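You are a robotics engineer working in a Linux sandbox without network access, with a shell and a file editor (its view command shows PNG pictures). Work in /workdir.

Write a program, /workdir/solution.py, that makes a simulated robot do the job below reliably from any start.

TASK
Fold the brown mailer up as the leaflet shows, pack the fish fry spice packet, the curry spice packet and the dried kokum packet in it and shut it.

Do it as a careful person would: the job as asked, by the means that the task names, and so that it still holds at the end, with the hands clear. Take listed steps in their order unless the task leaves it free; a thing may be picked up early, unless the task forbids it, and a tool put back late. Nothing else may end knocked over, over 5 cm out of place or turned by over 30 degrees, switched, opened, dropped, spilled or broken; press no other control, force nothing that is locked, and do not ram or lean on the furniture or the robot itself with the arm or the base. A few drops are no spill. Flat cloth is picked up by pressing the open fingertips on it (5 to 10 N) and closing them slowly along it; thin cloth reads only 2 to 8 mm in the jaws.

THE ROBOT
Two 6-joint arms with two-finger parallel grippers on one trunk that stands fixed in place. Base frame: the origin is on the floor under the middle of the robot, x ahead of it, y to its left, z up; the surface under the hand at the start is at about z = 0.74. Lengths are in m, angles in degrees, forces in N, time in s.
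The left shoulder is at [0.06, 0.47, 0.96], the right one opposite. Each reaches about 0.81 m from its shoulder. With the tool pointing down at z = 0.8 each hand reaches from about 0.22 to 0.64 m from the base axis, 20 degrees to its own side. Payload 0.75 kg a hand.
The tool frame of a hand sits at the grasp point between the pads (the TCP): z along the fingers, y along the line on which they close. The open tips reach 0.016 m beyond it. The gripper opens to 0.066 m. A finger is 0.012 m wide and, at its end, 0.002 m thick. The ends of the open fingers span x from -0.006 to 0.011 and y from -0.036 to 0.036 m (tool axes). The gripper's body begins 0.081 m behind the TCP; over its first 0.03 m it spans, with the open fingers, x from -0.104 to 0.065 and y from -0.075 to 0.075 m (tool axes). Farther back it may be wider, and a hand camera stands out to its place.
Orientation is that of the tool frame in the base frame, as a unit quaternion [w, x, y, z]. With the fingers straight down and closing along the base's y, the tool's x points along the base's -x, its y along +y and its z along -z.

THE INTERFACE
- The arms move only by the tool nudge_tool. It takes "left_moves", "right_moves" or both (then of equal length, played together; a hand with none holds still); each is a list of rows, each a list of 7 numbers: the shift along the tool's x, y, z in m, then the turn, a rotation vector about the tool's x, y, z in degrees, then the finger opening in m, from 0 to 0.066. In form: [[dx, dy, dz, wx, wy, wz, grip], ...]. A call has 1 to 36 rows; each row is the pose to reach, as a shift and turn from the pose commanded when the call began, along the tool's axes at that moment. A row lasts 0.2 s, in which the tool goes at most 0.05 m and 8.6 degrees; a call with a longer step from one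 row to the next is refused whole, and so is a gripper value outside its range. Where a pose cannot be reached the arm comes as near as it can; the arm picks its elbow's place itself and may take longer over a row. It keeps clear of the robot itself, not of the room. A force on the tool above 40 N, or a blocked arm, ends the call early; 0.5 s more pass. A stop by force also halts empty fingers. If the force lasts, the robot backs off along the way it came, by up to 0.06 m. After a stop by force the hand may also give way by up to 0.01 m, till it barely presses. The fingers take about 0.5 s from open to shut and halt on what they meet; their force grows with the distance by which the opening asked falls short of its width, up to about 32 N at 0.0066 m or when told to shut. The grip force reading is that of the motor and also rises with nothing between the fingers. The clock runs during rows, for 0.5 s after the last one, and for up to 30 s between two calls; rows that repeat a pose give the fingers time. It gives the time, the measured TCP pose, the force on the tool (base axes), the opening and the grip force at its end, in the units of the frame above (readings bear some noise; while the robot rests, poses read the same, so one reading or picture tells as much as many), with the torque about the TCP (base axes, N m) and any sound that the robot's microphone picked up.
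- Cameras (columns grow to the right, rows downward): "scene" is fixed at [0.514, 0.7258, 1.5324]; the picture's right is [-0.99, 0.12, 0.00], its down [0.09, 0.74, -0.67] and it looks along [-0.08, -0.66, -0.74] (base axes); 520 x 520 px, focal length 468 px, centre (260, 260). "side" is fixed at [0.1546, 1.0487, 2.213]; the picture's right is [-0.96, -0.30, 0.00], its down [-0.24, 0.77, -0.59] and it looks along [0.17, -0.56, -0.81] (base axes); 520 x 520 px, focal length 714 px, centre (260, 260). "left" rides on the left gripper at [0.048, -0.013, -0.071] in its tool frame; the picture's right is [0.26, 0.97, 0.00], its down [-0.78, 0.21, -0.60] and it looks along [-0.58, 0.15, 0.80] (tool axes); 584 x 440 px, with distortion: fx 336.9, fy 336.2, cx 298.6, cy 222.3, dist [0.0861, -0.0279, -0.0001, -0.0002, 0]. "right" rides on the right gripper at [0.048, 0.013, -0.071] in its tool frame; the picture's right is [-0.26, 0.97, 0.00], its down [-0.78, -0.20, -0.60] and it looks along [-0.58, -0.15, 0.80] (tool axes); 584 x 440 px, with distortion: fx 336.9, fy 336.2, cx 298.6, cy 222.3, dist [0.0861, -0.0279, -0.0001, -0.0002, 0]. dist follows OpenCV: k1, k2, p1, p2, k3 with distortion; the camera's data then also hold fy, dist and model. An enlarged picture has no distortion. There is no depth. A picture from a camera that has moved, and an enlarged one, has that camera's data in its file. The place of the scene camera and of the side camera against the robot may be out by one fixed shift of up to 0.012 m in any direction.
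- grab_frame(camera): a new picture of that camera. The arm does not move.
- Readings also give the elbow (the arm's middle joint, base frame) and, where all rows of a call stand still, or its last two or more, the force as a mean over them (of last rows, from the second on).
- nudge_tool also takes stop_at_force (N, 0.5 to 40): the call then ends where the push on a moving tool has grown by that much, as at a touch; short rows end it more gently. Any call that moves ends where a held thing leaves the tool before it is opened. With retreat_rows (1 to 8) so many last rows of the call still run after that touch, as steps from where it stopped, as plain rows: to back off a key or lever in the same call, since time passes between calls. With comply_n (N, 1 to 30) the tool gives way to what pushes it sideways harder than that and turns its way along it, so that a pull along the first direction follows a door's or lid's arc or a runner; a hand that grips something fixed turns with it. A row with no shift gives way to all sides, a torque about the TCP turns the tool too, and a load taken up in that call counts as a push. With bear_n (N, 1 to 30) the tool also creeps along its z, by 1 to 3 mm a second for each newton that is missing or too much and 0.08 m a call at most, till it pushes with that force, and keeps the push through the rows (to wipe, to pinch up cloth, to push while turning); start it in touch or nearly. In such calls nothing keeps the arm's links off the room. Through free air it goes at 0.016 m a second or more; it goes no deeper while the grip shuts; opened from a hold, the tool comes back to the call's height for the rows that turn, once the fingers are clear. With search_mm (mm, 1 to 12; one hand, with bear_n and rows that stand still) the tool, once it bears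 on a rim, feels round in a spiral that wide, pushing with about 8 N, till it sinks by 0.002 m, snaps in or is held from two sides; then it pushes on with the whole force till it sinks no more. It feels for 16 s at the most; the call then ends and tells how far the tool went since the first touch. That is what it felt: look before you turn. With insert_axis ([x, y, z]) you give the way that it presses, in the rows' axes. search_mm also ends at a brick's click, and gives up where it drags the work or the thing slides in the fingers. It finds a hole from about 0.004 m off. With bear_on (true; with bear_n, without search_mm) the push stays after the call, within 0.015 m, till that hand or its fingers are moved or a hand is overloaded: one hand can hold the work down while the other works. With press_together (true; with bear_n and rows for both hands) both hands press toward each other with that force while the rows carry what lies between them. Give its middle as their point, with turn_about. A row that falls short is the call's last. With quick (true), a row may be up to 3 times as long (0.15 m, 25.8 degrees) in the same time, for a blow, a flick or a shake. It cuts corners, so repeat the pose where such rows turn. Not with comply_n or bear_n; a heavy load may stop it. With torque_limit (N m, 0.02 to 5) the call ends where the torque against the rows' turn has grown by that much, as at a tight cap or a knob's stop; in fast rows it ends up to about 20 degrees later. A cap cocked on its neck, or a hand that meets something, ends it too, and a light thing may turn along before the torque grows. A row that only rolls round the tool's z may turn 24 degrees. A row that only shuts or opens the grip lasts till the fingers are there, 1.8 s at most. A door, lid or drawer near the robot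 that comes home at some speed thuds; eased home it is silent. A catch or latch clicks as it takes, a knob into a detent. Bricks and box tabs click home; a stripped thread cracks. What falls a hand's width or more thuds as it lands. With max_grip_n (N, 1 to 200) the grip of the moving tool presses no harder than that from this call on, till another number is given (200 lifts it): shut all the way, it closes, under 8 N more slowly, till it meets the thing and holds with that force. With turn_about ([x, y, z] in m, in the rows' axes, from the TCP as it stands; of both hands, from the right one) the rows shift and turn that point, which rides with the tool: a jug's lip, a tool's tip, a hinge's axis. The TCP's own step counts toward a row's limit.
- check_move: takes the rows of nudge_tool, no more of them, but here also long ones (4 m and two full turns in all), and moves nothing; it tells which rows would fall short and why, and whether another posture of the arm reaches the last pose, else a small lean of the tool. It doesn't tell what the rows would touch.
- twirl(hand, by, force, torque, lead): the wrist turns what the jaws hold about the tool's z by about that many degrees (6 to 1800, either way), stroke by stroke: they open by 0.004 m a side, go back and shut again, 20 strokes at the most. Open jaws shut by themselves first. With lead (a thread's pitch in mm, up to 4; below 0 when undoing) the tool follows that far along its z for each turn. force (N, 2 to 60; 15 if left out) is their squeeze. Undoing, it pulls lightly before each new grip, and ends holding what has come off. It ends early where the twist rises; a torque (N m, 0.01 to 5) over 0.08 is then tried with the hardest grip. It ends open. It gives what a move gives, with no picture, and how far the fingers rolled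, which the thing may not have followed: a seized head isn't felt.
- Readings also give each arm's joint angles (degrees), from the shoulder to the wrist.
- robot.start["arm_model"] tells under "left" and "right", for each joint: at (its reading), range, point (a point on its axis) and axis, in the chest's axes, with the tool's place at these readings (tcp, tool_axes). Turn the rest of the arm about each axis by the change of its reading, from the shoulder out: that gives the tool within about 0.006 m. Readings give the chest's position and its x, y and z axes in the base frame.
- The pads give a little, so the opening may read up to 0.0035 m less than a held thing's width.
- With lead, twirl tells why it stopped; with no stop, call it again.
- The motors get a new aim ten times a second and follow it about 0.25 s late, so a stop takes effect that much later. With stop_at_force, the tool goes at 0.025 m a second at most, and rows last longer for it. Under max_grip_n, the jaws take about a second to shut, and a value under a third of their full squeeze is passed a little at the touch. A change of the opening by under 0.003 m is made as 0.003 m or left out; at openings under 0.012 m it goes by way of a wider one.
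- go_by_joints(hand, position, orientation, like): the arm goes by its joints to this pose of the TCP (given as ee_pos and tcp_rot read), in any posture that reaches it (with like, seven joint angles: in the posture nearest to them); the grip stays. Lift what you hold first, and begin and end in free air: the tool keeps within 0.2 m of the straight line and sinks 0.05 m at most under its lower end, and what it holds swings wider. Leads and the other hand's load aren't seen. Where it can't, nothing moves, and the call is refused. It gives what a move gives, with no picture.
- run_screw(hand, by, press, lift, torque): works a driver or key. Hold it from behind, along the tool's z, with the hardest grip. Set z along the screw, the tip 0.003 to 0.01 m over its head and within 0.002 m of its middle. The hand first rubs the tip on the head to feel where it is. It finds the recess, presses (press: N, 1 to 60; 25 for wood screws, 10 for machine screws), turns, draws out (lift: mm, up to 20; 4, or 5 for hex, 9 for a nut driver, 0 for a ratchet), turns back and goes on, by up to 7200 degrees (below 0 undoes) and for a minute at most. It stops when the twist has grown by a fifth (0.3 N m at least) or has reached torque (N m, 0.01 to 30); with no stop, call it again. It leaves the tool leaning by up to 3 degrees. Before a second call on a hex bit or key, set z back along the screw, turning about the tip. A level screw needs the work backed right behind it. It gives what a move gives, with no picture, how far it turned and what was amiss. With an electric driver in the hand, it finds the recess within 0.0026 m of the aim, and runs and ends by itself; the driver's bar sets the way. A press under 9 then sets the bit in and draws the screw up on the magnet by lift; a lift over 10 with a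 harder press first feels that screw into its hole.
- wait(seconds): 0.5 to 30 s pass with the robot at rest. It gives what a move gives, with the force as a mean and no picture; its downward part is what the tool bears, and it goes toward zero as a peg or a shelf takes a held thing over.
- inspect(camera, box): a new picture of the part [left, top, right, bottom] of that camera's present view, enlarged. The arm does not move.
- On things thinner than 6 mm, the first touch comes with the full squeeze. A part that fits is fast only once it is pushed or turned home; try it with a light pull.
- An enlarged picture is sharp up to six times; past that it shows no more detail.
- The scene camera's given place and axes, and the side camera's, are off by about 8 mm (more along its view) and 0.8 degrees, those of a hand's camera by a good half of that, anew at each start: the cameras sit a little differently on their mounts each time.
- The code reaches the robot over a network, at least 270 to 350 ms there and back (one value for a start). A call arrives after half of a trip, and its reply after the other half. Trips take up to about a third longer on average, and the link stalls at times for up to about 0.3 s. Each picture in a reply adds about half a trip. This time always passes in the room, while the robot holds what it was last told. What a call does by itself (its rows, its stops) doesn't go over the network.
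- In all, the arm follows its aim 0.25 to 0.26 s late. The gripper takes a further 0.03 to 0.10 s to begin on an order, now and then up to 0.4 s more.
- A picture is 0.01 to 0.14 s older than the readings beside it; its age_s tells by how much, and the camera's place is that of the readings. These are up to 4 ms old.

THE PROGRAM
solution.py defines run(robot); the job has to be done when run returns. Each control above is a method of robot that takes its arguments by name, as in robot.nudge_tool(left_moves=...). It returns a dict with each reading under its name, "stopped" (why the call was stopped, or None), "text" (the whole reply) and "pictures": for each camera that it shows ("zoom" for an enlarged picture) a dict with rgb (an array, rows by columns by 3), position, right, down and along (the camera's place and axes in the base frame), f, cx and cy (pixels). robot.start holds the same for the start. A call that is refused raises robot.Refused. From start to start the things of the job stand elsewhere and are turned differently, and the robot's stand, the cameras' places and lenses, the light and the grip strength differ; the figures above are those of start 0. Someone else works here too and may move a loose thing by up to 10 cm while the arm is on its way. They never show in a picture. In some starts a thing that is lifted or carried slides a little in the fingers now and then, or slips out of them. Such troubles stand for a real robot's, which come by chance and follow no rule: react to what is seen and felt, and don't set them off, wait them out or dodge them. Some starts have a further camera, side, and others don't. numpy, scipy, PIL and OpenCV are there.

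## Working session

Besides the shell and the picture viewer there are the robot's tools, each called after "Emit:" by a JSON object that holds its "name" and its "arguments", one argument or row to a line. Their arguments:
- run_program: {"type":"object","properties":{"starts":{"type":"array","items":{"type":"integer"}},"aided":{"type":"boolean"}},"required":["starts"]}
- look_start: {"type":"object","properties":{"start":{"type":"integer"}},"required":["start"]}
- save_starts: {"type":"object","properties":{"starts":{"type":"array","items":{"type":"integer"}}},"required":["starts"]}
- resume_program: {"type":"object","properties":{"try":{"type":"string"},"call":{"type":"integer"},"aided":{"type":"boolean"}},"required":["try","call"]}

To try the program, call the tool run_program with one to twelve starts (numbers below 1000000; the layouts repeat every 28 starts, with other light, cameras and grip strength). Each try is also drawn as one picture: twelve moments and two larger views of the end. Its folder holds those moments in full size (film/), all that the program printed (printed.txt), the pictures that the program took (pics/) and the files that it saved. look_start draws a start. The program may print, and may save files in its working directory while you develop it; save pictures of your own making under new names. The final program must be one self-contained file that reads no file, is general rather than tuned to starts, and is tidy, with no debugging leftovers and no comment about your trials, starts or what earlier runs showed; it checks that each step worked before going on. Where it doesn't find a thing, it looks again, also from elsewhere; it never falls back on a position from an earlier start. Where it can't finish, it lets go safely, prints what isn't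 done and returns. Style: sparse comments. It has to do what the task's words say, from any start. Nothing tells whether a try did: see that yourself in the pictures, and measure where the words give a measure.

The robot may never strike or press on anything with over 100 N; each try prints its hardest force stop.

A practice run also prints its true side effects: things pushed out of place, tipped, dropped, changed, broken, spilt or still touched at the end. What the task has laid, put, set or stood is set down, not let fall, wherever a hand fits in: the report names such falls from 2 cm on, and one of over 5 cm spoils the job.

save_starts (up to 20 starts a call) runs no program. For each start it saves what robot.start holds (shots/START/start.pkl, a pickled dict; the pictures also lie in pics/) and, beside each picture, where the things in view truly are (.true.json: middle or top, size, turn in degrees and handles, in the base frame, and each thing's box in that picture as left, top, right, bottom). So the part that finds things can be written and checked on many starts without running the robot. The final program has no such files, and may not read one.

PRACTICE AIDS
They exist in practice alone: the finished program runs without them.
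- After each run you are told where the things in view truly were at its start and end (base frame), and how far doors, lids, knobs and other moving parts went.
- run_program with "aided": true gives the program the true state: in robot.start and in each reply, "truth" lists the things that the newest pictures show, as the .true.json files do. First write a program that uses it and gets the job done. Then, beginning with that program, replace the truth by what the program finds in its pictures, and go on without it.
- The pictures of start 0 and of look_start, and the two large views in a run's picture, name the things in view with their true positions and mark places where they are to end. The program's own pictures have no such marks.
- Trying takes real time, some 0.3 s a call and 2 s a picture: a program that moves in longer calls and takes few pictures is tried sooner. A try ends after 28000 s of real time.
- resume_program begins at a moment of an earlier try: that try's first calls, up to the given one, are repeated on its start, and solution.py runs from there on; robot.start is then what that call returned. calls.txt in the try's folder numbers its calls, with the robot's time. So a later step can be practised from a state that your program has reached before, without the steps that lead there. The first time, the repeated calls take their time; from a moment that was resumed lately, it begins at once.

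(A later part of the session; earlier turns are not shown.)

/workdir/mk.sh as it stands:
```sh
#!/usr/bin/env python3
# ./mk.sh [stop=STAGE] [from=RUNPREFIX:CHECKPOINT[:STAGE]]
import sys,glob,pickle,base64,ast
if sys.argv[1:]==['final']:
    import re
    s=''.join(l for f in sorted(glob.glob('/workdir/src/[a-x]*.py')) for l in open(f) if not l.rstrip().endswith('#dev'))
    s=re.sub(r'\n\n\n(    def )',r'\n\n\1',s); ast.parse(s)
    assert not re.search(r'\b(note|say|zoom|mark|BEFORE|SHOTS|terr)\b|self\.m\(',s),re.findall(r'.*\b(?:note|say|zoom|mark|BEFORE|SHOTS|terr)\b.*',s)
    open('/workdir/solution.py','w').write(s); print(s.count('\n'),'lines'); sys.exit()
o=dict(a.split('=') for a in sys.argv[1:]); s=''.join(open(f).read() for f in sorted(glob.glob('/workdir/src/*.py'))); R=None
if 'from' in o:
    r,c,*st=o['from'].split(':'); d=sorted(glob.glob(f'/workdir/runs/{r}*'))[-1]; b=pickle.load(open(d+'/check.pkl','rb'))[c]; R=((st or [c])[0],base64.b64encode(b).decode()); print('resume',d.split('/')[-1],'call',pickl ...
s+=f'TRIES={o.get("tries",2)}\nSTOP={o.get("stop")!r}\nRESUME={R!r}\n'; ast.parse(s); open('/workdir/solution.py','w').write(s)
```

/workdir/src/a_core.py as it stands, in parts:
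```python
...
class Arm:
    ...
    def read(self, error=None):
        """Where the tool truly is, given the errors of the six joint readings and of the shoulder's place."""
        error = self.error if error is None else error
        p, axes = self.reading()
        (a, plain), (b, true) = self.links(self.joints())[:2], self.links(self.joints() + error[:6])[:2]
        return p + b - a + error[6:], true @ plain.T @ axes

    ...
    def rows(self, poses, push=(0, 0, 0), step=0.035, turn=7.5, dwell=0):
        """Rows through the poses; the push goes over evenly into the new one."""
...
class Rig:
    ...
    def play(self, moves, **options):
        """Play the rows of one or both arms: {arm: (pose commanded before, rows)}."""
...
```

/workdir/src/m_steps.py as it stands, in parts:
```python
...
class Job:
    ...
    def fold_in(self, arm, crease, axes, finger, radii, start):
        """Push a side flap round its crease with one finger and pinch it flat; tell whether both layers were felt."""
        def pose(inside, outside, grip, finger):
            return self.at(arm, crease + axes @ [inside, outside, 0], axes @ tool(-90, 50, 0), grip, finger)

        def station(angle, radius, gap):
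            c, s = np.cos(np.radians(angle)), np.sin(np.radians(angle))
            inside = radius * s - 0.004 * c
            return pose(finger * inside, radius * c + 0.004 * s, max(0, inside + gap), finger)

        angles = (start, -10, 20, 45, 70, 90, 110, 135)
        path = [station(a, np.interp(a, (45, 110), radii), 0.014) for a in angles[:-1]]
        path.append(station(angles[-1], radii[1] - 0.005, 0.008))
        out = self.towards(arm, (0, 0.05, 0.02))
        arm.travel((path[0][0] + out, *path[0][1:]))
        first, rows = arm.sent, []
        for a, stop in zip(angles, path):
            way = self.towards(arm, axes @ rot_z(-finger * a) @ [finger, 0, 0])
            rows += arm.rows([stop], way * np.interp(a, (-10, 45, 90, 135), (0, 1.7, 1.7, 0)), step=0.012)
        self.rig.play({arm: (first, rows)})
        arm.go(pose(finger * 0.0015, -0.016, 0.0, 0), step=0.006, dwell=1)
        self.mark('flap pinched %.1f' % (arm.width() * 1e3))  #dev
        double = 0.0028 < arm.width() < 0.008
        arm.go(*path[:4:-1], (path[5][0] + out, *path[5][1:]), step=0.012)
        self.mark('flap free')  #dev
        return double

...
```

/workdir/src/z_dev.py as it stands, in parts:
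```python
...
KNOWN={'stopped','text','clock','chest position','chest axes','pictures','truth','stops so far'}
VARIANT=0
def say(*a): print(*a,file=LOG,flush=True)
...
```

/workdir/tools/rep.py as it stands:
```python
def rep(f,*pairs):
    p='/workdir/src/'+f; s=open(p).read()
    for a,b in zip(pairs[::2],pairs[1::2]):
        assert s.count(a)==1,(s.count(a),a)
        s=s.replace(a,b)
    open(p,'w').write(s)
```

```bash
cd /workdir && python3 - <<'E'
exec(open('/workdir/tools/rep.py').read())
rep('m_steps.py',"""            rows += arm.rows([stop], way * np.interp(a, (-10, 45, 90, 135), (0, 1.7, 1.7, 0)), step=0.012)
""","""            rows += arm.rows([stop], way * np.interp(a, (-10, 45, 90, 135), (0, 1.7, 1.7, 0)), step=0.012)
            if VARIANT: self.rig.play({arm: (first, rows)}); first, rows = arm.sent, [arm.sent]; self.mark(a, arm.name)  #dev
""")
rep('z_dev.py',"VARIANT=0","VARIANT=1")
E
./mk.sh tries=0 stop=shut from=080_start25:right_wing; cat tools/pk.py
```

```text
resume 080_start25 call 322
# pk.py RUN:CALL:name ... : packet outlines in recorded pictures
exec(open('/workdir/tools/v.py').read())
ims=[]
for a in sys.argv[1:]:
    tag,n,name=a.split(':'); s=[s for s in shots(tag) if s['n']>=int(n) and s['box'] is None][0]; pic=Picture(s['pic']); im=pic.rgb.copy(); name=[k for k in PACKETS if k.startswith(name)][0]
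    for o in packet_outlines(pic,name,.22): im[o[:,1].astype(int),o[:,0].astype(int)]=(0,255,0)
    ims.append(Image.fromarray(im))
mont(ims,'/workdir/view/m1.png',2,700,sys.argv[1:])
```

Emit:
{"name": "resume_program", "arguments": {
  "try": "080_start25",
  "call": 322,
  "aided": true
}}

```text
start 25: the program ran to its end; ended at 716 s after 51 calls; force stops 0; side effects: none; picture: runs/083_start25/film.png
truly, at the start (base frame, m): brown mailer middle [0.376, 0.14, 0.741], turned -62.0 degrees; fish fry spice packet middle [0.651, -0.174, 0.752], turned 126.0 degrees; brown mailer inside top [0.379, 0.142, 0.743], turned -62.0 degrees; curry spice packet middle [0.571, -0.226, 0.752], turned 119.0 degrees; dried kokum packet middle [0.492, -0.278, 0.752], turned 125.0 degrees; brown mailer front wall middle [0.298, 0.099, 0.741], turned to -0.0 degrees (shut 90.0, open 0.0); brown mailer right front ear middle [0.357, -0.009, 0.741], turned to -0.0 degrees (shut 90.0, open 0.0); brown mailer right outer wall middle [0.442, 0.017, 0.741], turned to -0.0 degrees (shut 90.0, open 0.0); brown mailer right wall top middle [0.46, -0.019, 0.741], turned to 0.0 degrees (shut 90.0, open 0.0); brown mailer back wall middle [0.453, 0.182, 0.741], turned to -0.0 degrees (shut 90.0, open 0.0); brown mailer right back ear middle [0.51, 0.072, 0.741], turned to 0.0 degrees (shut 90.0, open 0.0); brown mailer left front ear middle [0.242, 0.208, 0.741], turned to -0.0 degrees (shut 90.0, open 0.0); brown mailer right inner wall middle [0.479, -0.053, 0.741], turned to 0.0 degrees (shut 90.0, open 0.0); brown mailer left outer wall middle [0.31, 0.264, 0.741], turned to -0.0 degrees (shut 90.0, open 0.0); brown mailer left back ear middle [0.394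, 0.289, 0.741], turned to 0.0 degrees (shut 90.0, open 0.0); brown mailer left wall top middle [0.291, 0.299, 0.741], turned to 0.0 degrees (shut 90.0, open 0.0)
truly, at the end (base frame, m): brown mailer middle [0.305, 0.103, 0.741], turned -103.0 degrees; fish fry spice packet middle [0.303, 0.103, 0.783], turned 77.0 degrees; brown mailer inside top [0.309, 0.102, 0.743], turned -103.0 degrees; curry spice packet middle [0.307, 0.108, 0.751], turned 78.0 degrees; dried kokum packet middle [0.304, 0.098, 0.767], turned 75.0 degrees; brown mailer left lid wing middle [0.347, 0.186, 0.862], turned to 94.7 degrees (shut 90.0, open 0.0); brown mailer left wall top middle [0.328, 0.201, 0.814], turned to 94.8 degrees (shut 90.0, open 0.0); brown mailer left front ear middle [0.3, 0.207, 0.777], turned to 89.5 degrees (shut 90.0, open 0.0); brown mailer left inner wall middle [0.327, 0.197, 0.778], turned to 84.6 degrees (shut 90.0, open 0.0); brown mailer left outer wall middle [0.329, 0.204, 0.778], turned to 89.6 degrees (shut 90.0, open 0.0); brown mailer left back ear middle [0.356, 0.194, 0.776], turned to 89.5 degrees (shut 90.0, open 0.0); brown mailer tuck flap middle [0.318, 0.1, 0.922], turned to 73.0 degrees (shut 90.0, open 0.0); brown mailer lid middle [0.352, 0.092, 0.864], turned to 3.3 degrees (shut 90.0, open 0.0); brown mailer front wall middle [0.255, 0.115, 0.778], turned to 89.6 degrees (shut 90.0, open 0.0); brown mailer back wall middle [0.355, 0.092, 0.778], turned to 90.1 degrees (shut 90.0, open 0.0); brown mailer right lid wing middle [0.306, 0.011, 0.862], turned to 93.9 degrees (shut 90.0, open 0.0)
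truly, parts that move: brown mailer front wall turns from 90 (shut) to 0 (open) degrees: -0 at the start, -0 to 136.6 on the way, 89.6 at the end; brown mailer right front ear turns from 90 (shut) to 0 (open) degrees: -0 at the start, -6.2 to 172 on the way, 89.5 at the end; brown mailer right outer wall turns from 90 (shut) to 0 (open) degrees: -0 at the start, -0.1 to 90.3 on the way, 89.6 at the end; brown mailer right wall top turns from 90 (shut) to 0 (open) degrees: 0 at the start, -0.3 to 98.9 on the way, 93.8 at the end; brown mailer back wall turns from 90 (shut) to 0 (open) degrees: -0 at the start, -0.1 to 150.1 on the way, 90.1 at the end; brown mailer right back ear turns from 90 (shut) to 0 (open) degrees: 0 at the start, -36.7 to 172 on the way, 89.5 at the end; brown mailer left front ear turns from 90 (shut) to 0 (open) degrees: -0 at the start, -3.6 to 172 on the way, 89.5 at the end; brown mailer right inner wall turns from 90 (shut) to 0 (open) degrees: 0 at the start, 0 to 110.5 on the way, 85.3 at the end
```

```bash
cd /workdir && ls && wc -l src/*.py && cat src/m_steps.py
```

```text
lg
mk.sh
n2
nt
old
pics
runs
shots
sm
solution.py
src
start0
tools
view
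zm
  304 src/a_core.py
   52 src/b_model.py
  387 src/c_sight.py
   58 src/d_packets.py
  853 src/m_steps.py
   15 src/n_run.py
   89 src/z_dev.py
 1758 total


# ---------------------------------------------------------------- the job

class Job:
    """Points and leans are given in the mailer's frame for the left hand, and are mirrored for the right."""

    WORK = np.array([0.385, 0.235, -4])
    HOME = np.array([0.33, 0.11, 2])
    LID_VIEW = (-0.02, 0.005, 0.065), -60, 65, 0.31

    def __init__(self, robot):
        self.rig = Rig(robot)
        self.left, self.right = self.rig.left, self.rig.right
        self.scene = Scene(self.rig)
        self.spots, self.packed, self.folded = {}, [], set()
        self.doubts, self.source = {}, None

    def place(self, point, pose=None):
        x, y, yaw = self.scene.pose if pose is None else pose
        return np.array([x, y, TABLE]) + rot_z(yaw) @ point

    def local(self, point):
        return rot_z(-self.scene.pose[2]) @ (point - self.place((0, 0, 0)))

    def towards(self, arm, vector):
        return rot_z(self.scene.pose[2]) @ (np.array(vector, float) * [1, arm.side, 1])

    def at(self, arm, point, lean, grip=0.0, finger=0):
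        """Pose with one fingertip, or the middle between both, at a point."""
        mirror = np.diag([1, arm.side, 1])
        axes = rot_z(self.scene.pose[2]) @ mirror @ (tool(*lean) if np.ndim(lean) == 1 else lean) @ mirror
        return self.place(mirror @ point) - axes @ (TIP + [0, arm.side * finger * grip / 2, 0]), axes, grip

    def view(self, arm, point, heading, slant, distance):
        spot = self.place(np.array(point) * [1, arm.side, 1])
        return arm.viewing(spot, self.scene.pose[2] + arm.side * heading, slant, distance)

    def look(self, arm, *view, still=False, **guesses):
        """Look at the mailer from a view or from where the hand is, and failing that from farther away."""
        if view:
            arm.travel(self.view(arm, *view))
        if not still:
            self.scene.loosen()
        if self.scene.look(arm, **guesses):
            return
        for heading in (-60, -30, -85):
            arm.travel(self.view(arm, (0.03, 0.03, 0.04), heading, 40, 0.42))
            self.scene.loosen()
            if self.scene.look(arm, **{**guesses, 'shift': 0.2, 'turn': 60}):
                return
        raise Trouble('the mailer is not to be seen')

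    def press(self, poses, force):
        """Bring hands down on what lies at their poses and keep them pressing: {arm: pose}."""
        poses = {arm: (p + UP * lowest(axes), axes, grip) for arm, (p, axes, grip) in poses.items()}
        self.rig.go({arm: [(p + UP * 0.008, *rest)] for arm, (p, *rest) in poses.items()})
        self.rig.go({arm: [pose] for arm, pose in poses.items()}, push=-UP * force, step=0.004)
        for _ in range(3):
            gaps = {arm: max(-0.004, arm.aim[0][2] - arm.read()[0][2]) for arm in poses}
            if max(map(abs, gaps.values())) < 0.002:
                return
            self.rig.go({arm: [arm.shifted(-UP * gap)] for arm, gap in gaps.items()}, push=-UP * force)

    def hold(self, arm, point, lean, *view, force=18, **guesses):
        """Press on a point of the mailer with one hand, and see with the other that it is there."""
        for _ in range(3):
            p, axes, grip = self.at(arm, point, lean)
            far = np.linalg.norm(p - arm.aim[0]) > 0.045
            if arm.push.any():
                self.leave(arm, height=0.05 if far else 0.01)
            if far:
                arm.travel((p + UP * 0.09, axes, grip))
            self.press({arm: (p, axes, grip)}, force)
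            self.look(self.right if arm is self.left else self.left, *view, **guesses)
            note('hold off', ((arm.read()[0] - self.at(arm, point, lean)[0]) @ rot_z(self.scene.pose[2]) * 1e3).round())  #dev
            if np.linalg.norm((self.at(arm, point, lean)[0] - arm.read()[0])[:2]) < 0.013:
                return
        raise Trouble('the mailer cannot be held down')

    def park(self, arm):
        return np.array([0.3, 0.3 * arm.side + 0.08, 0.98]), tool(-45 * arm.side), OPEN

    def leave(self, *arms, height=0.1):
        self.rig.go({arm: [(arm.read()[0] + UP * z, *arm.aim[1:]) for z in (0, 0.004, height)] for arm in arms})

    def step_aside(self):
        if self.right.push.any():
            self.leave(self.right, height=0.002)
            self.right.go(self.right.shifted(self.towards(self.right, (0, 0.09, 0.06))))

    def slide(self, goal, left_pins):
        """Pin flat parts of the mailer with both hands and move it to goal (x, y, yaw)."""
        start = self.scene.pose
        steps = np.linspace(start, start + 1.1 * (goal - start), 5)
        paths = {}
        for arm, pins in ((self.left, left_pins), (self.right, ((0, -0.215), (0, -0.14), (0.088, -0.12), (0, -0.07)))):
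            for pin in pins:
                path = [arm.pointing(self.place([*pin, 2 * HALF], step)) for step in steps]
                if all(clear_of_stand(p, axes) and arm.solve(p, axes) is not None
                       and np.linalg.norm((p - arm.shoulder)[:2]) > 0.295 for p, axes, _ in path):
                    paths[arm] = path
                    break
            else:
                raise Trouble('the mailer is out of reach')
        self.step_aside()
        self.rig.travel({arm: (path[0][0] + UP * 0.09, *path[0][1:]) for arm, path in paths.items()})
        self.press({arm: path[0] for arm, path in paths.items()}, 9)
        moves = {arm: (arm.sent, []) for arm in paths}
        heights = {arm: arm.read()[0][2] - path[0][0][2] - lowest(path[0][1]) for arm, path in paths.items()}
        for i in range(5):
            for arm, path in paths.items():
                p, axes, grip = path[i]
                way = (path[max(i, 1)][0] - path[max(i, 1) - 1][0]) * [1, 1, 0]
                height = heights[arm] + lowest(axes)
                moves[arm][1].extend(arm.rows([(p + UP * height, axes, grip)], step=0.007,
                                              push=9 * (0.4 * way / (np.linalg.norm(way) + 0.002) - UP), dwell=0.2))
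            count = max(len(rows) for _, rows in moves.values())
            for _, rows in moves.values():
                rows.extend(rows[-1:] * (count - len(rows)))
        self.rig.play(moves, bear_n=7)
        self.leave(*paths)
        self.left.unsure = self.right.unsure = True
        self.scene.expect_pose(goal, 0.005 + 0.15 * np.linalg.norm((goal - start)[:2]), 2 + 0.15 * abs(goal - start)[2])

    def near(self, goal, slack=1):
        return np.abs((self.scene.pose - goal) / [0.012, 0.01, 4]).max() < slack

    def bring(self, goal, slack=1, pins=((0, 0.225), (0.035, 0.215), (-0.012, 0.03), (0.005, 0.01))):
        """Slide the mailer, with its side flaps still flat, until it is near goal."""
        for _ in range(4):
            if self.near(goal, slack):
                return
            self.slide(goal, pins)
            self.look(self.left, (0.05, 0.04, 0.03), -55, 45, 0.32)
            slack = 1.2
        if not self.near(goal, 2):
            raise Trouble('the mailer does not slide into place')

    def pry(self, edge, length, angle):
        """Slide an open left fingertip along the table against a flat flap's edge and lift that by friction."""
        arm, way = self.left, self.towards(self.left, (0, -1, 0))
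        p, axes, _ = self.at(arm, (*edge, 0), (-90, 7, -90), OPEN, 1)
        goal = self.place((*edge, 0))

        def pose(ahead, height):
            return p + way * ahead + UP * height, axes, OPEN

        arm.travel(pose(-0.011, 0.07))
        arm.go(pose(-0.011, 0.02), pose(-0.009, 0.008), step=0.015)
        arm.go(pose(-0.007, 0), push=-UP * 4, step=0.003)
        floor = min(0.001, (arm.tip(1) - goal)[2])
        L = []; rec = lambda: L.append('%.1f/%.1f' % tuple((arm.tip(1) - goal) @ np.column_stack([way, UP]) * 1e3)); rec()  #dev
        arm.go(pose(0, floor), push=way * 8 - UP * 3.5, step=0.002, dwell=0.2)
        rec()  #dev
        ahead, start, rows = np.clip((arm.tip(1) - goal) @ way, 0, 0.004), arm.sent, []
        for a in np.radians(np.r_[0, 4, 9:angle:8, angle]):
            rows += arm.rows([pose(ahead + length * (1 - np.cos(a)), floor + length * np.sin(a))],
                             push=7 * (way * np.cos(a) - UP * np.sin(a)))
        self.rig.play({arm: (start, rows)})
        rec(); self.mark('pried ' + ' '.join(L))  #dev
        arm.go(arm.shifted(-way * 0.004 + UP * 0.002), arm.shifted(-way * 0.025 + UP * 0.02))

    def lift_flap(self, creases, edge, length, angle, least, heading=-45):
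        """Pry a flap on the left up until its creases stay bent by the least angle."""
        guesses = np.array([0, 2.5, 1.6]) * least / len(creases)
        for _ in range(4):
            self.pry(edge, length, angle)
            self.look(self.left, (*edge, 0), heading, 33, 0.23, **dict.fromkeys(creases, guesses))
            if sum(self.scene.angles[name] for name in creases) > least:
                return
            angle += 3
        raise Trouble('a flap stays flat on the table')

    def find(self):
        self.scene.expect_pose((0.35, 0.18, 0), 0.1, 30)
        self.right.jump(self.park(self.right))
        self.left.jump(self.view(self.left, (0.04, 0, 0), -35, 25, 0.42))
        self.look(self.left, shift=0.2, turn=60)
        self.look(self.left, (0.05, 0, 0), -80, 50, 0.3, still=True)
        self.look(self.left, (0.08, 0.03, 0), 0, 40, 0.26, still=True)
        self.left.travel(self.view(self.left, (0.05, 0, 0), -60, 45, 0.4))
        yaw = self.scene.pose[2]
        self.look(self.right, (0.03, 0.05, 0), yaw - 90, 55, 0.3, still=True)
        self.look(self.right, (0.03, 0.08, 0), yaw - 35, 45, 0.27, still=True)

    def by_flap(self, name, point, skew, roll=-90, **angles):
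        """Pose of the left hand that pinches a flap on the left, for these crease angles."""
        axes, shift = frames(angles)[name]
        return self.at(self.left, axes @ [*point, 0] + shift, axes @ tool(skew - 90, 90, roll))

    def by_wing(self, *stations):
        return [self.by_flap('lwing', (0.18, 0.12), -max(0, back + lid - 30) / 2, back=back, lid=lid, lwing=wing)
                for back, lid, wing in stations]

    def lead(self, there, dwell, back, rise=0.0):
        """Pinch a flap on the left at the first pose, lead it there slowly, pause, and let it go on the way back."""
        arm, (p, axes, _) = self.left, there[0]
        away = self.towards(arm, (0, 0.045, rise))
        arm.travel((p + away + UP * 0.04, axes, 0.036))
        arm.go((p + away, axes, 0.036), (p, axes, 0.036), step=0.015)
        arm.go((p, axes, 0.0), dwell=0.4)
        self.mark('pinched %.1f' % (arm.width() * 1e3))  #dev
        if 0.001 < arm.width() < 0.006:
            arm.go(*there[1:], step=0.006, dwell=dwell)
            self.mark('farthest w %.1f' % (arm.width() * 1e3))  #dev
            arm.go(*back, step=0.02)
        arm.go(arm.shifted(grip=0.036))
        arm.go(arm.shifted(self.towards(arm, (0, 0.07, 0.03))))

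    def raise_back(self):
        """Lift the back wall by the lid's left wing, far enough for the lid to clear what stands behind it."""
        self.bring(np.array([np.clip(self.scene.pose[0] - 0.02, 0.295, 0.34), 0.24, 0]), 1,
                   [(0.175, 0.12), (0.09, 0.12), (0, 0.14), (0.015, 0.02)])
        self.left.travel(self.view(self.left, (0.08, 0.05, 0), -50, 35, 0.32))
        if self.scene.angles['lwing'] < 18:
            self.hold(self.right, (0.09, 0.12, 0.003), (-58, 42, 0))
            self.lift_flap(['lwing'], (0.182, 0.1555), 0.0631, 54, 15)
        self.hold(self.right, (max(-0.01, 0.305 - self.scene.pose[0]), 0.05, 0.003), (-50, 42, 0))
        self.lead(self.by_wing((self.scene.angles['back'], 0, 45), (22, 7, 40), (45, 7, 30), (70, 3, 20), (100, -10, 10)), 2,
                  self.by_wing((70, -5, 15), (50, -3, 20)), 0.012)
        self.leave(self.right)
        self.scene.expect(8, lid=-3, lwing=10)
        self.look(self.left, (0.06, 0.03, 0.04), -60, 50, 0.32, back=(0, 25, 45))

    def set_back(self):
        """Bend the back wall well past upright, so that it stays up."""
        self.bring(self.WORK + [0.012, 0, -2])
        self.hold(self.right, (-0.028, 0.06, 0.003), (-62, 45, 0))
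        back, lid = self.scene.angles['back'], self.scene.angles['lid']
        stations = [(75, -5, 15), (92, -12, 10), (112, -30, 5), (132, -48, 0), (158, -68, -10), (168, -74, -12)]
        self.lead(self.by_wing((back, lid, 22 if back < 55 else 5), *(s for s in stations if s[0] > back + 25)),
                  6, self.by_wing((135, -58, -10), (110, -48, -10), (84, -35, -5)))
        self.leave(self.right, height=0.04)
        self.scene.expect(10, lwing=0, rwing=-5, lbe=-15, rbe=-15)
        self.look(self.left, (0.04, 0.03, 0.05), -60, 55, 0.32, back=(42, 65, 80), lid=(-3, -20, -30))

    def back_wall(self):
        self.doubts = dict(back=(0, 25, 45, 65, 80), lid=(0, 0, -3, -20, -30))
        for attempt in range(7):
            if self.folded or self.scene.angles['back'] > (72 if attempt < 4 else 66):
                return
            if self.scene.angles['back'] < 22:
                self.raise_back()
            else:
                self.set_back()
        raise Trouble('the back wall does not stay up')

    def pushing(self, arm, angles, name, edge, depth, lean, grip, finger, aside=0):
        """Pose in which a finger's flank bears on a panel's free edge, or its tip on the panel's outer face."""
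        axes, shift = frames(angles)[name]
        heading, tilt = lean
        flank = tool(heading, tilt + (5 if finger > 0 else -20))[:, 2]
        way = flank if flank @ axes[:, 2] < 0 else axes @ rot_z(heading)[:, 0]
        tip = axes @ [*edge, -HALF] + shift + depth * way - 0.003 * (finger < 0) * tool(heading, tilt + 90)[:, 2]
        return self.at(arm, tip, rot(np.radians(aside) * rot_z(heading)[:, 0]) @ tool(heading, tilt, -90), grip, finger)

    def lift_front(self):
        """Lift the front wall by its left ear, far enough for a finger to get under it."""
        def by_ear(*stations):
            return [self.by_flap('lfe', (-0.092, 0.123), 0.6 * front, front=front, lfe=ear) for front, ear in stations]

        self.hold(self.right, (0.018, 0.068, 0.003), (-76, 46, 0), (-0.06, 0.1, 0), -60, 40, 0.26)
        if self.scene.angles['lfe'] < 20:
            self.lift_flap(['lfe'], (-0.085, 0.148), 0.048, 66, 15, -85)
        self.lead(by_ear((self.scene.angles['front'], 50), (25, 50), (50, 45), (68, 35)), 1, by_ear((45, 30), (32, 28)), 0.012)
        self.scene.expect(8, lfe=25)
        self.look(self.left, (-0.06, 0.03, 0.02), -85, 45, 0.26, front=(0, 22))

    def sweep_front(self):
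        """Push the front wall well past upright, so that it stays up."""
        arm = self.left
        self.hold(self.right, (0.024, 0.089, 0.003), (-76, 45, 0))
< truncated lines 298-586 >
..., (0, 0.1, 0.04), -40, 45, 0.28, **self.doubts)
        now = self.scene.angles
        (p, axes, grip), = self.rolling(self.right, (min(now['rout'], 35), min(now['rtop'] + now['rin'], 20), 42, 0, 0.03))
        self.roll_over(self.right, *((p + self.towards(self.right, (0, y, z)), axes, grip) for y, z in ((0.07, 0.07), (0.015, 0), (0, 0))))

    def right_latch(self):
        self.latch(self.right)
        self.left.go(self.left.aim, push=-UP * 24, dwell=0.6)
        self.mark('firm')  #dev
        self.leave(self.left, self.right, height=0.07)
        zoom(self)  #dev

    def glance(self, point, *view):
        """Look at a part of the table with the right hand and remember the packets there."""
        self.right.travel(self.right.viewing(np.array(point), *view))
        self.scene.snap(self.right)
        fits = {name: self.scene.packet(name, TABLE + 0.012) for name in PACKETS if name not in self.packed}
        self.spots.update({name: spot for name, (spot, share) in fits.items()
                           if share > (0.7 if name in self.spots else 0.45)})
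        note('glance', *['%s %.2f %s' % (k[:4], s, '' if x is None else terr(k, x)) for k, (x, s) in fits.items()])  #dev
        return fits

    def handling(self, spot):
        """Heading, tilt and pose for taking a packet, and the pose for laying it in; None where the hand cannot get at it.

        The fingers do not fit down to the mailer's floor, so a low packet is held near one end and set on the other.
        """
        arm, floor = self.right, 2 * HALF + PACKET[2] * len(self.packed)
        x, y, _ = self.local(spot[:3])
        if -0.13 < x < 0.2 and y > -0.17:
            return None
        options = []
        for heading, end, lean, extra in product((spot[3], spot[3] + 180), (1, -1), range(14, 32, 3), (0, 0.008, 0.016, 0.022)):
            height = max(0.038, floor + 0.0065) + extra
            pitch = np.degrees(np.arcsin((height - floor - 0.0065) / 0.078))
            tilt, along = lean - end * pitch, end * (0.028 if pitch > 1 else 0.01)
            tips = (spot[:3] + rot_z(heading) @ [along, 0, -0.001], self.place((0, along, height)))
            take, lay = ((tip - axes @ TIP, axes, 0.0)
                         for tip, axes in zip(tips, (tool(heading, tilt), tool(self.scene.pose[2] + 90, lean))))
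            joints = [arm.solve(p + UP * z, axes) for (p, axes, _), rise in ((take, 0.05), (lay, 0.1)) for z in (0, rise)]
            if all(q is not None and q[2] > 28 for q in joints) and tilt < 42 and take[0][0] - 0.11 * take[1][0, 2] > 0.255:
                cost = abs(tilt) + lean + 3000 * extra + 0.1 * abs(joints[0][5] - joints[2][5]) + 6 * max(0, 24 - joints[1][4])
                options.append((cost, heading, tilt, take, lay))
        return min(options, key=lambda option: option[0])[1:] if options else None

    def locate(self, name):
        """Find a packet, and measure it from close by with the hand turned as for taking it."""
        for overview in ((0.47, -0.24), (0.36, -0.2), (0.5, -0.4), (0.56, -0.1), (0.33, -0.42), (0.4, 0.05)):
            if name not in self.spots:
                self.glance((*overview, TABLE), 30, 27, 0.42)
            for slant, least in ((27, 0.68), (12, 0.68), (40, 0.68), (27, 0.55)):
                if name not in self.spots:
                    break
                guess = self.spots[name]
                heading, tilt = (self.handling(guess) or (30, 20))[:2]
                spot, share = self.glance(guess[:3], heading, min(tilt + slant, 70), 0.23)[name]
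                if share > least and np.linalg.norm(spot[:2] - guess[:2]) < 0.03:
                    del self.spots[name]
                    return spot
            self.spots.pop(name, None)
        raise Trouble(f'the {name} packet is not to be seen')

    def pull(self, spot):
        """Drag a packet with a fingertip to the nearest place where it can be taken."""
        arm, ways = self.right, [rot_z(heading)[:, 0] for heading in range(0, 360, 30)]
        for length in (0.012, 0.025, 0.04, 0.06, 0.1):
            good = [way for way in ways if self.handling(spot + np.r_[way * length, 0])]
            if good:
                break
        else:
            raise Trouble('a packet is out of reach')
        way = max(good, key=lambda way: way @ sum(good))
        pose = arm.pointing(spot[:3] + UP * PACKET[2] / 2)
        arm.travel((pose[0] + UP * 0.06, *pose[1:]))
        self.press({arm: pose}, 5)
        arm.go(arm.shifted(way * (length + 0.018)), push=2.5 * way - 5 * UP, step=0.008)
        self.leave(arm)

    def take(self, pose):
        """Grasp a packet and lift it; tell whether it is held."""
        arm, (p, axes, _) = self.right, pose
        arm.travel((p - axes[:, 2] * 0.05, axes, OPEN))
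        arm.go((p - axes[:, 2] * 0.018, axes, OPEN), step=0.015, dwell=0.2)
        arm.settle()
        arm.go((p, axes, OPEN), step=0.005)
        self.mark('down %s' % ((arm.read()[0] - pose[0]) @ axes * 1e3).round(1))  #dev
        if arm.read()[0][2] < p[2] + 0.005:
            arm.grip(0, 18)
        self.mark('gripped %.1f' % (arm.width() * 1e3))  #dev
        if not self.holding():
            arm.grip(OPEN)
        arm.go(arm.shifted(UP * 0.02), arm.shifted(UP * 0.065), step=0.02)
        return self.holding()

    def holding(self):
        return 0.048 < self.right.width() < 0.061

    def lay(self, pose):
        """Carry the held packet in from the right, past the lid, and set it down in the mailer."""
        arm, (p, axes, _) = self.right, pose
        above = p + UP * (TABLE + 0.13 - (p + axes @ TIP)[2])
        beside = above + self.towards(arm, (-0.01, 0.22, 0))
        arm.go(*arm.route((beside, axes, 0.0)), (above, axes, 0.0), step=0.045, turn=8.4)
        if self.holding():
            arm.go((p + UP * 0.03, axes, 0.0), step=0.02)
            arm.settle()
            arm.go((p, axes, 0.0), step=0.006)
            self.mark('laid %s w %.1f' % (((arm.read()[0] - pose[0]) * 1e3).round(1), arm.width() * 1e3))  #dev
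        arm.grip(0.061)
        arm.go((above, axes, 0.061), step=0.02)

    def inside(self, name):
        """Look into the mailer and tell whether the packet lies there."""
        self.look(self.right, (0, 0, 0.03), -80, 35, 0.27)
        spot, share = self.scene.packet(name, TABLE + 0.011 + PACKET[2] * len(self.packed))
        note('inside', name, share, '' if spot is None else terr(name, spot), tpack(name))  #dev
        return share > 0.3 and np.all(np.abs(self.local(spot[:3])) < [0.04, 0.07, 0.065])

    def pack(self):
        arm = self.right
        self.doubts, self.spots = {}, {}
        self.rig.travel({self.left: self.view(self.left, (0, 0.1, 0.03), -80, 50, 0.36),
                         arm: self.view(arm, (0, 0, 0.03), -80, 35, 0.27)})
        self.look(arm)
        self.put_home()
        waiting, postponed = [name for name in PACKETS if name not in self.packed], set()
        for _ in range(10):
            name = waiting[0]
            arm.travel(self.view(arm, (0, 0.2, 0.03), -60, 30, 0.3))
            spot = self.locate(name)
            plan = self.handling(spot)
            if plan is None:
                if name in postponed or len(waiting) == 1:
                    self.pull(spot)
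                else:
                    postponed.add(name)
                    waiting.append(waiting.pop(0))
                continue
            self.source = plan[2]
            if self.take(plan[2]):
                self.lay(plan[3])
            self.source = None
            if self.inside(name):
                self.packed.append(waiting.pop(0))
            if not waiting:
                zoom(self)  #dev
                return
        raise Trouble(f'the {waiting[0]} packet is not in the mailer')

    def fold_tuck(self):
        """Bend the tuck flap in, and leave the lid upright."""
        def by_tuck(*stations):
            return [self.by_flap('tuck', (0.264, 0.066), 0, 90, back=89, lid=lid, tuck=tuck) for lid, tuck in stations]

        self.doubts = dict(lid=(-30, 3, 25, 50, 90), tuck=(0, 70, 70, 65, 88))
        if self.scene.angles['lid'] < 15:
            self.put_home()
        else:
            self.look(self.left, *self.LID_VIEW, trust=10, **self.doubts)
        for _ in range(4):
            lid, tuck = self.scene.angles['lid'], self.scene.angles['tuck']
            if tuck > 55 and (-8 < lid < 15 or lid > 60):
                return
            if not self.right.push.any():
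                self.hold_wall(self.right, (0.08, 0.03, 0.13), -45, 65, 0.3)
                lid, tuck = self.scene.angles['lid'], self.scene.angles['tuck']
            if self.folded & {'lwing', 'rwing'}:
                self.lead(by_tuck((lid, tuck), (lid / 2, 75), (-2, 80)), 2, by_tuck((3, 70)))
            else:
                self.lead(by_tuck((lid, tuck), (lid + 10, max(tuck, 30)), (-8, max(tuck, 60)), (4, 95), (16, 130)), 3,
                          by_tuck((8, 100), (3, 75)))
            self.scene.expect(8, **{name: -5 for name in ('lwing', 'rwing') if name not in self.folded})
            self.look(self.left, (0.04, 0.03, 0.12), -55, 70, 0.3, lid=(lid, 3, 3, 3), tuck=(tuck, 45, 90, 72))
        raise Trouble('the tuck flap does not stay bent')

    def fold_wing(self, arm, other):
        name, view = arm.name[0] + 'wing', ((0.04, 0.05, 0.11), -55, 70, 0.28)
        self.doubts = {name: (0, 30, 70)}
        if name not in self.folded and not other.push.any():
            self.hold_wall(other, *view)
        for _ in range(3):
            if name in self.folded:
                break
            now = self.scene.angles
            lid = max(now['lid'] + 4, 3)
            crease = on({**now, 'lid': lid}, 'lid', 0.172, 0.0924)
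            if self.fold_in(arm, crease, rot_y(90 - now['back'] - lid), -1, (0.052, 0.036), -45):
                self.folded.add(name)
                self.scene.expect(2, **{name: 94, 'lid': lid - 4})
            else:
                self.scene.expect(8, lid=lid)
                self.look(arm, *view, **self.doubts)
        if name not in self.folded:
            raise Trouble(f'the {arm.name} wing does not fold in')
        if other.push.any():
            self.leave(other, height=0.03)

    def left_wing(self):
        self.fold_wing(self.left, self.right)

    def right_wing(self):
        self.fold_wing(self.right, self.left)
        self.right.travel(self.park(self.right))
        zoom(self)  #dev

    def ridge(self, lid, tuck, on_lid, on_tuck, gap=0.0):
        """Pose of the left hand with one fingertip on the lid's outer face and the other on the tuck flap's."""
        angles = {'back': 89, 'lid': lid, 'tuck': tuck}
        a, b = (on(angles, name, 0.224 + x, 0.02, -0.003 - gap) for name, x in (('lid', -on_lid), ('tuck', on_tuck)))
        lean = rot_y(-np.degrees(np.arctan2(a[2] - b[2], a[0] - b[0]))) @ tool(-90, np.interp(lid, (0, 40), (35, 8)), 0)
        return self.at(self.left, a, lean, min(OPEN, np.linalg.norm(a - b)), 1)

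    def on_lid(self, lid, turn):
        return self.at(self.left, on({'back': 89, 'lid': lid}, 'lid', 0.188, 0.02, -0.004), rot_y(turn) @ tool(-90, 8, 0), OPEN, 1)

    def lower_lid(self):
        """Bring the lid down with the tuck flap held well in, so that it passes behind the front wall."""
        arm, lid, tuck = self.left, self.scene.angles['lid'], self.scene.angles['tuck']
        p, axes, grip = self.ridge(lid, tuck, 0.02, 0.035, 0.007)
        arm.travel((p - 0.06 * axes[:, 2] + UP * 0.03, axes, grip))
        arm.go((p - 0.03 * axes[:, 2], axes, grip), (p, axes, grip), step=0.015)
        self.mark('astride')  #dev
        arm.go(*(self.ridge(*station) for station in ((15, tuck, 0.025, 0.036), (28, 95, 0.032, 0.038), (38, 116, 0.036, 0.038))),
               step=0.008, turn=5)
        self.mark('tuck in')  #dev
        for station in ((50, 116, 0.036, 0.038), (66, 111, 0.036, 0.035)):
            arm.go(self.ridge(*station), push=-UP * 2.5, step=0.005)
            self.mark((station, (arm.read()[0] - arm.aim[0]).round(3)))  #dev

    def shut(self):
        arm, self.doubts = self.left, dict(lid=(3, 25, 50, 75, 90), tuck=(70, 70, 65, 95, 88))
        self.look(arm, (0.02, 0.05, 0.11), -65, 65, 0.28)
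        if self.scene.angles['lid'] < 60:
            self.lower_lid()
        else:
            p, axes, grip = self.on_lid(73, -12)
            arm.travel((p + UP * 0.05, axes, grip))
        for station in ((73, -12), (82, 0), (91, 8)):
            arm.go(self.on_lid(*station), push=-UP * 3, step=0.006, turn=4)
            self.mark((station, (arm.read()[0] - arm.aim[0]).round(3)))  #dev
        arm.go(arm.aim, push=-UP * 10, dwell=2)
        self.mark('pressed %d' % self.rig.clicks)  #dev
        self.leave(arm)
        self.mark('left')  #dev
        self.scene.expect(5, lwing=92, rwing=92)
        self.look(arm, *self.LID_VIEW, trust=15, lid=(25, 50, 75, 90), tuck=(72, 60, 95, 90))
        zoom(self)  #dev
        if self.scene.angles['back'] + self.scene.angles['lid'] < 175:
            raise Trouble('the lid does not stay shut')

    def withdraw(self):
        """Put back a packet that is still held, let go of the mailer and take both hands away."""
        if self.source and self.holding():
            p, axes, _ = self.source
            self.leave(self.right, height=max(0.005, TABLE + 0.15 - self.right.read()[0][2]))
            self.right.go(*self.right.route((p + UP * 0.06, axes, 0.0)), (p, axes, 0.0), step=0.02)
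            self.right.grip(OPEN)
        self.source = None
        for arm in sorted((self.left, self.right), key=lambda arm: arm.push.any()):
            p, axes = arm.read()
            grip = min(OPEN, arm.width() + 0.02 * (arm.width() > 0.001))
            arm.go((p, axes, grip), dwell=0.4)
            if p[2] < TABLE + 0.2:
                back = p - 0.04 * axes[:, 2] + UP * 0.01
                arm.go((p + UP * 0.003, axes, grip), (back, axes, grip), (back + UP * 0.06, axes, grip), step=0.02)
        for arm in (self.left, self.right):
            arm.travel(self.park(arm))

    def take_stock(self):
        self.withdraw()
        self.look(self.left, (0.04, 0.03, 0.05), -60, 50, 0.34, **self.doubts)

    def carry_out(self, steps, tries=4):
        """Go through steps; after trouble, let go, see how things stand and go through them again."""
        for tried in range(tries):
            try:
                if tried:
                    self.take_stock()
                for step in steps:
                    step(self)
                return
            except Trouble:
                if tried == tries - 1:
                    raise

    TASKS = {
        'find the mailer': (find,),
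        'fold up the front, back and left walls': (back_wall, front_wall, hold_front, left_ears, left_side, left_latch),
        'fold up the right wall': (right_ears, right_flap, right_side, right_latch),
        'pack the packets': (pack,),
        'shut the lid': (fold_tuck, left_wing, right_wing, shut),
    }
```

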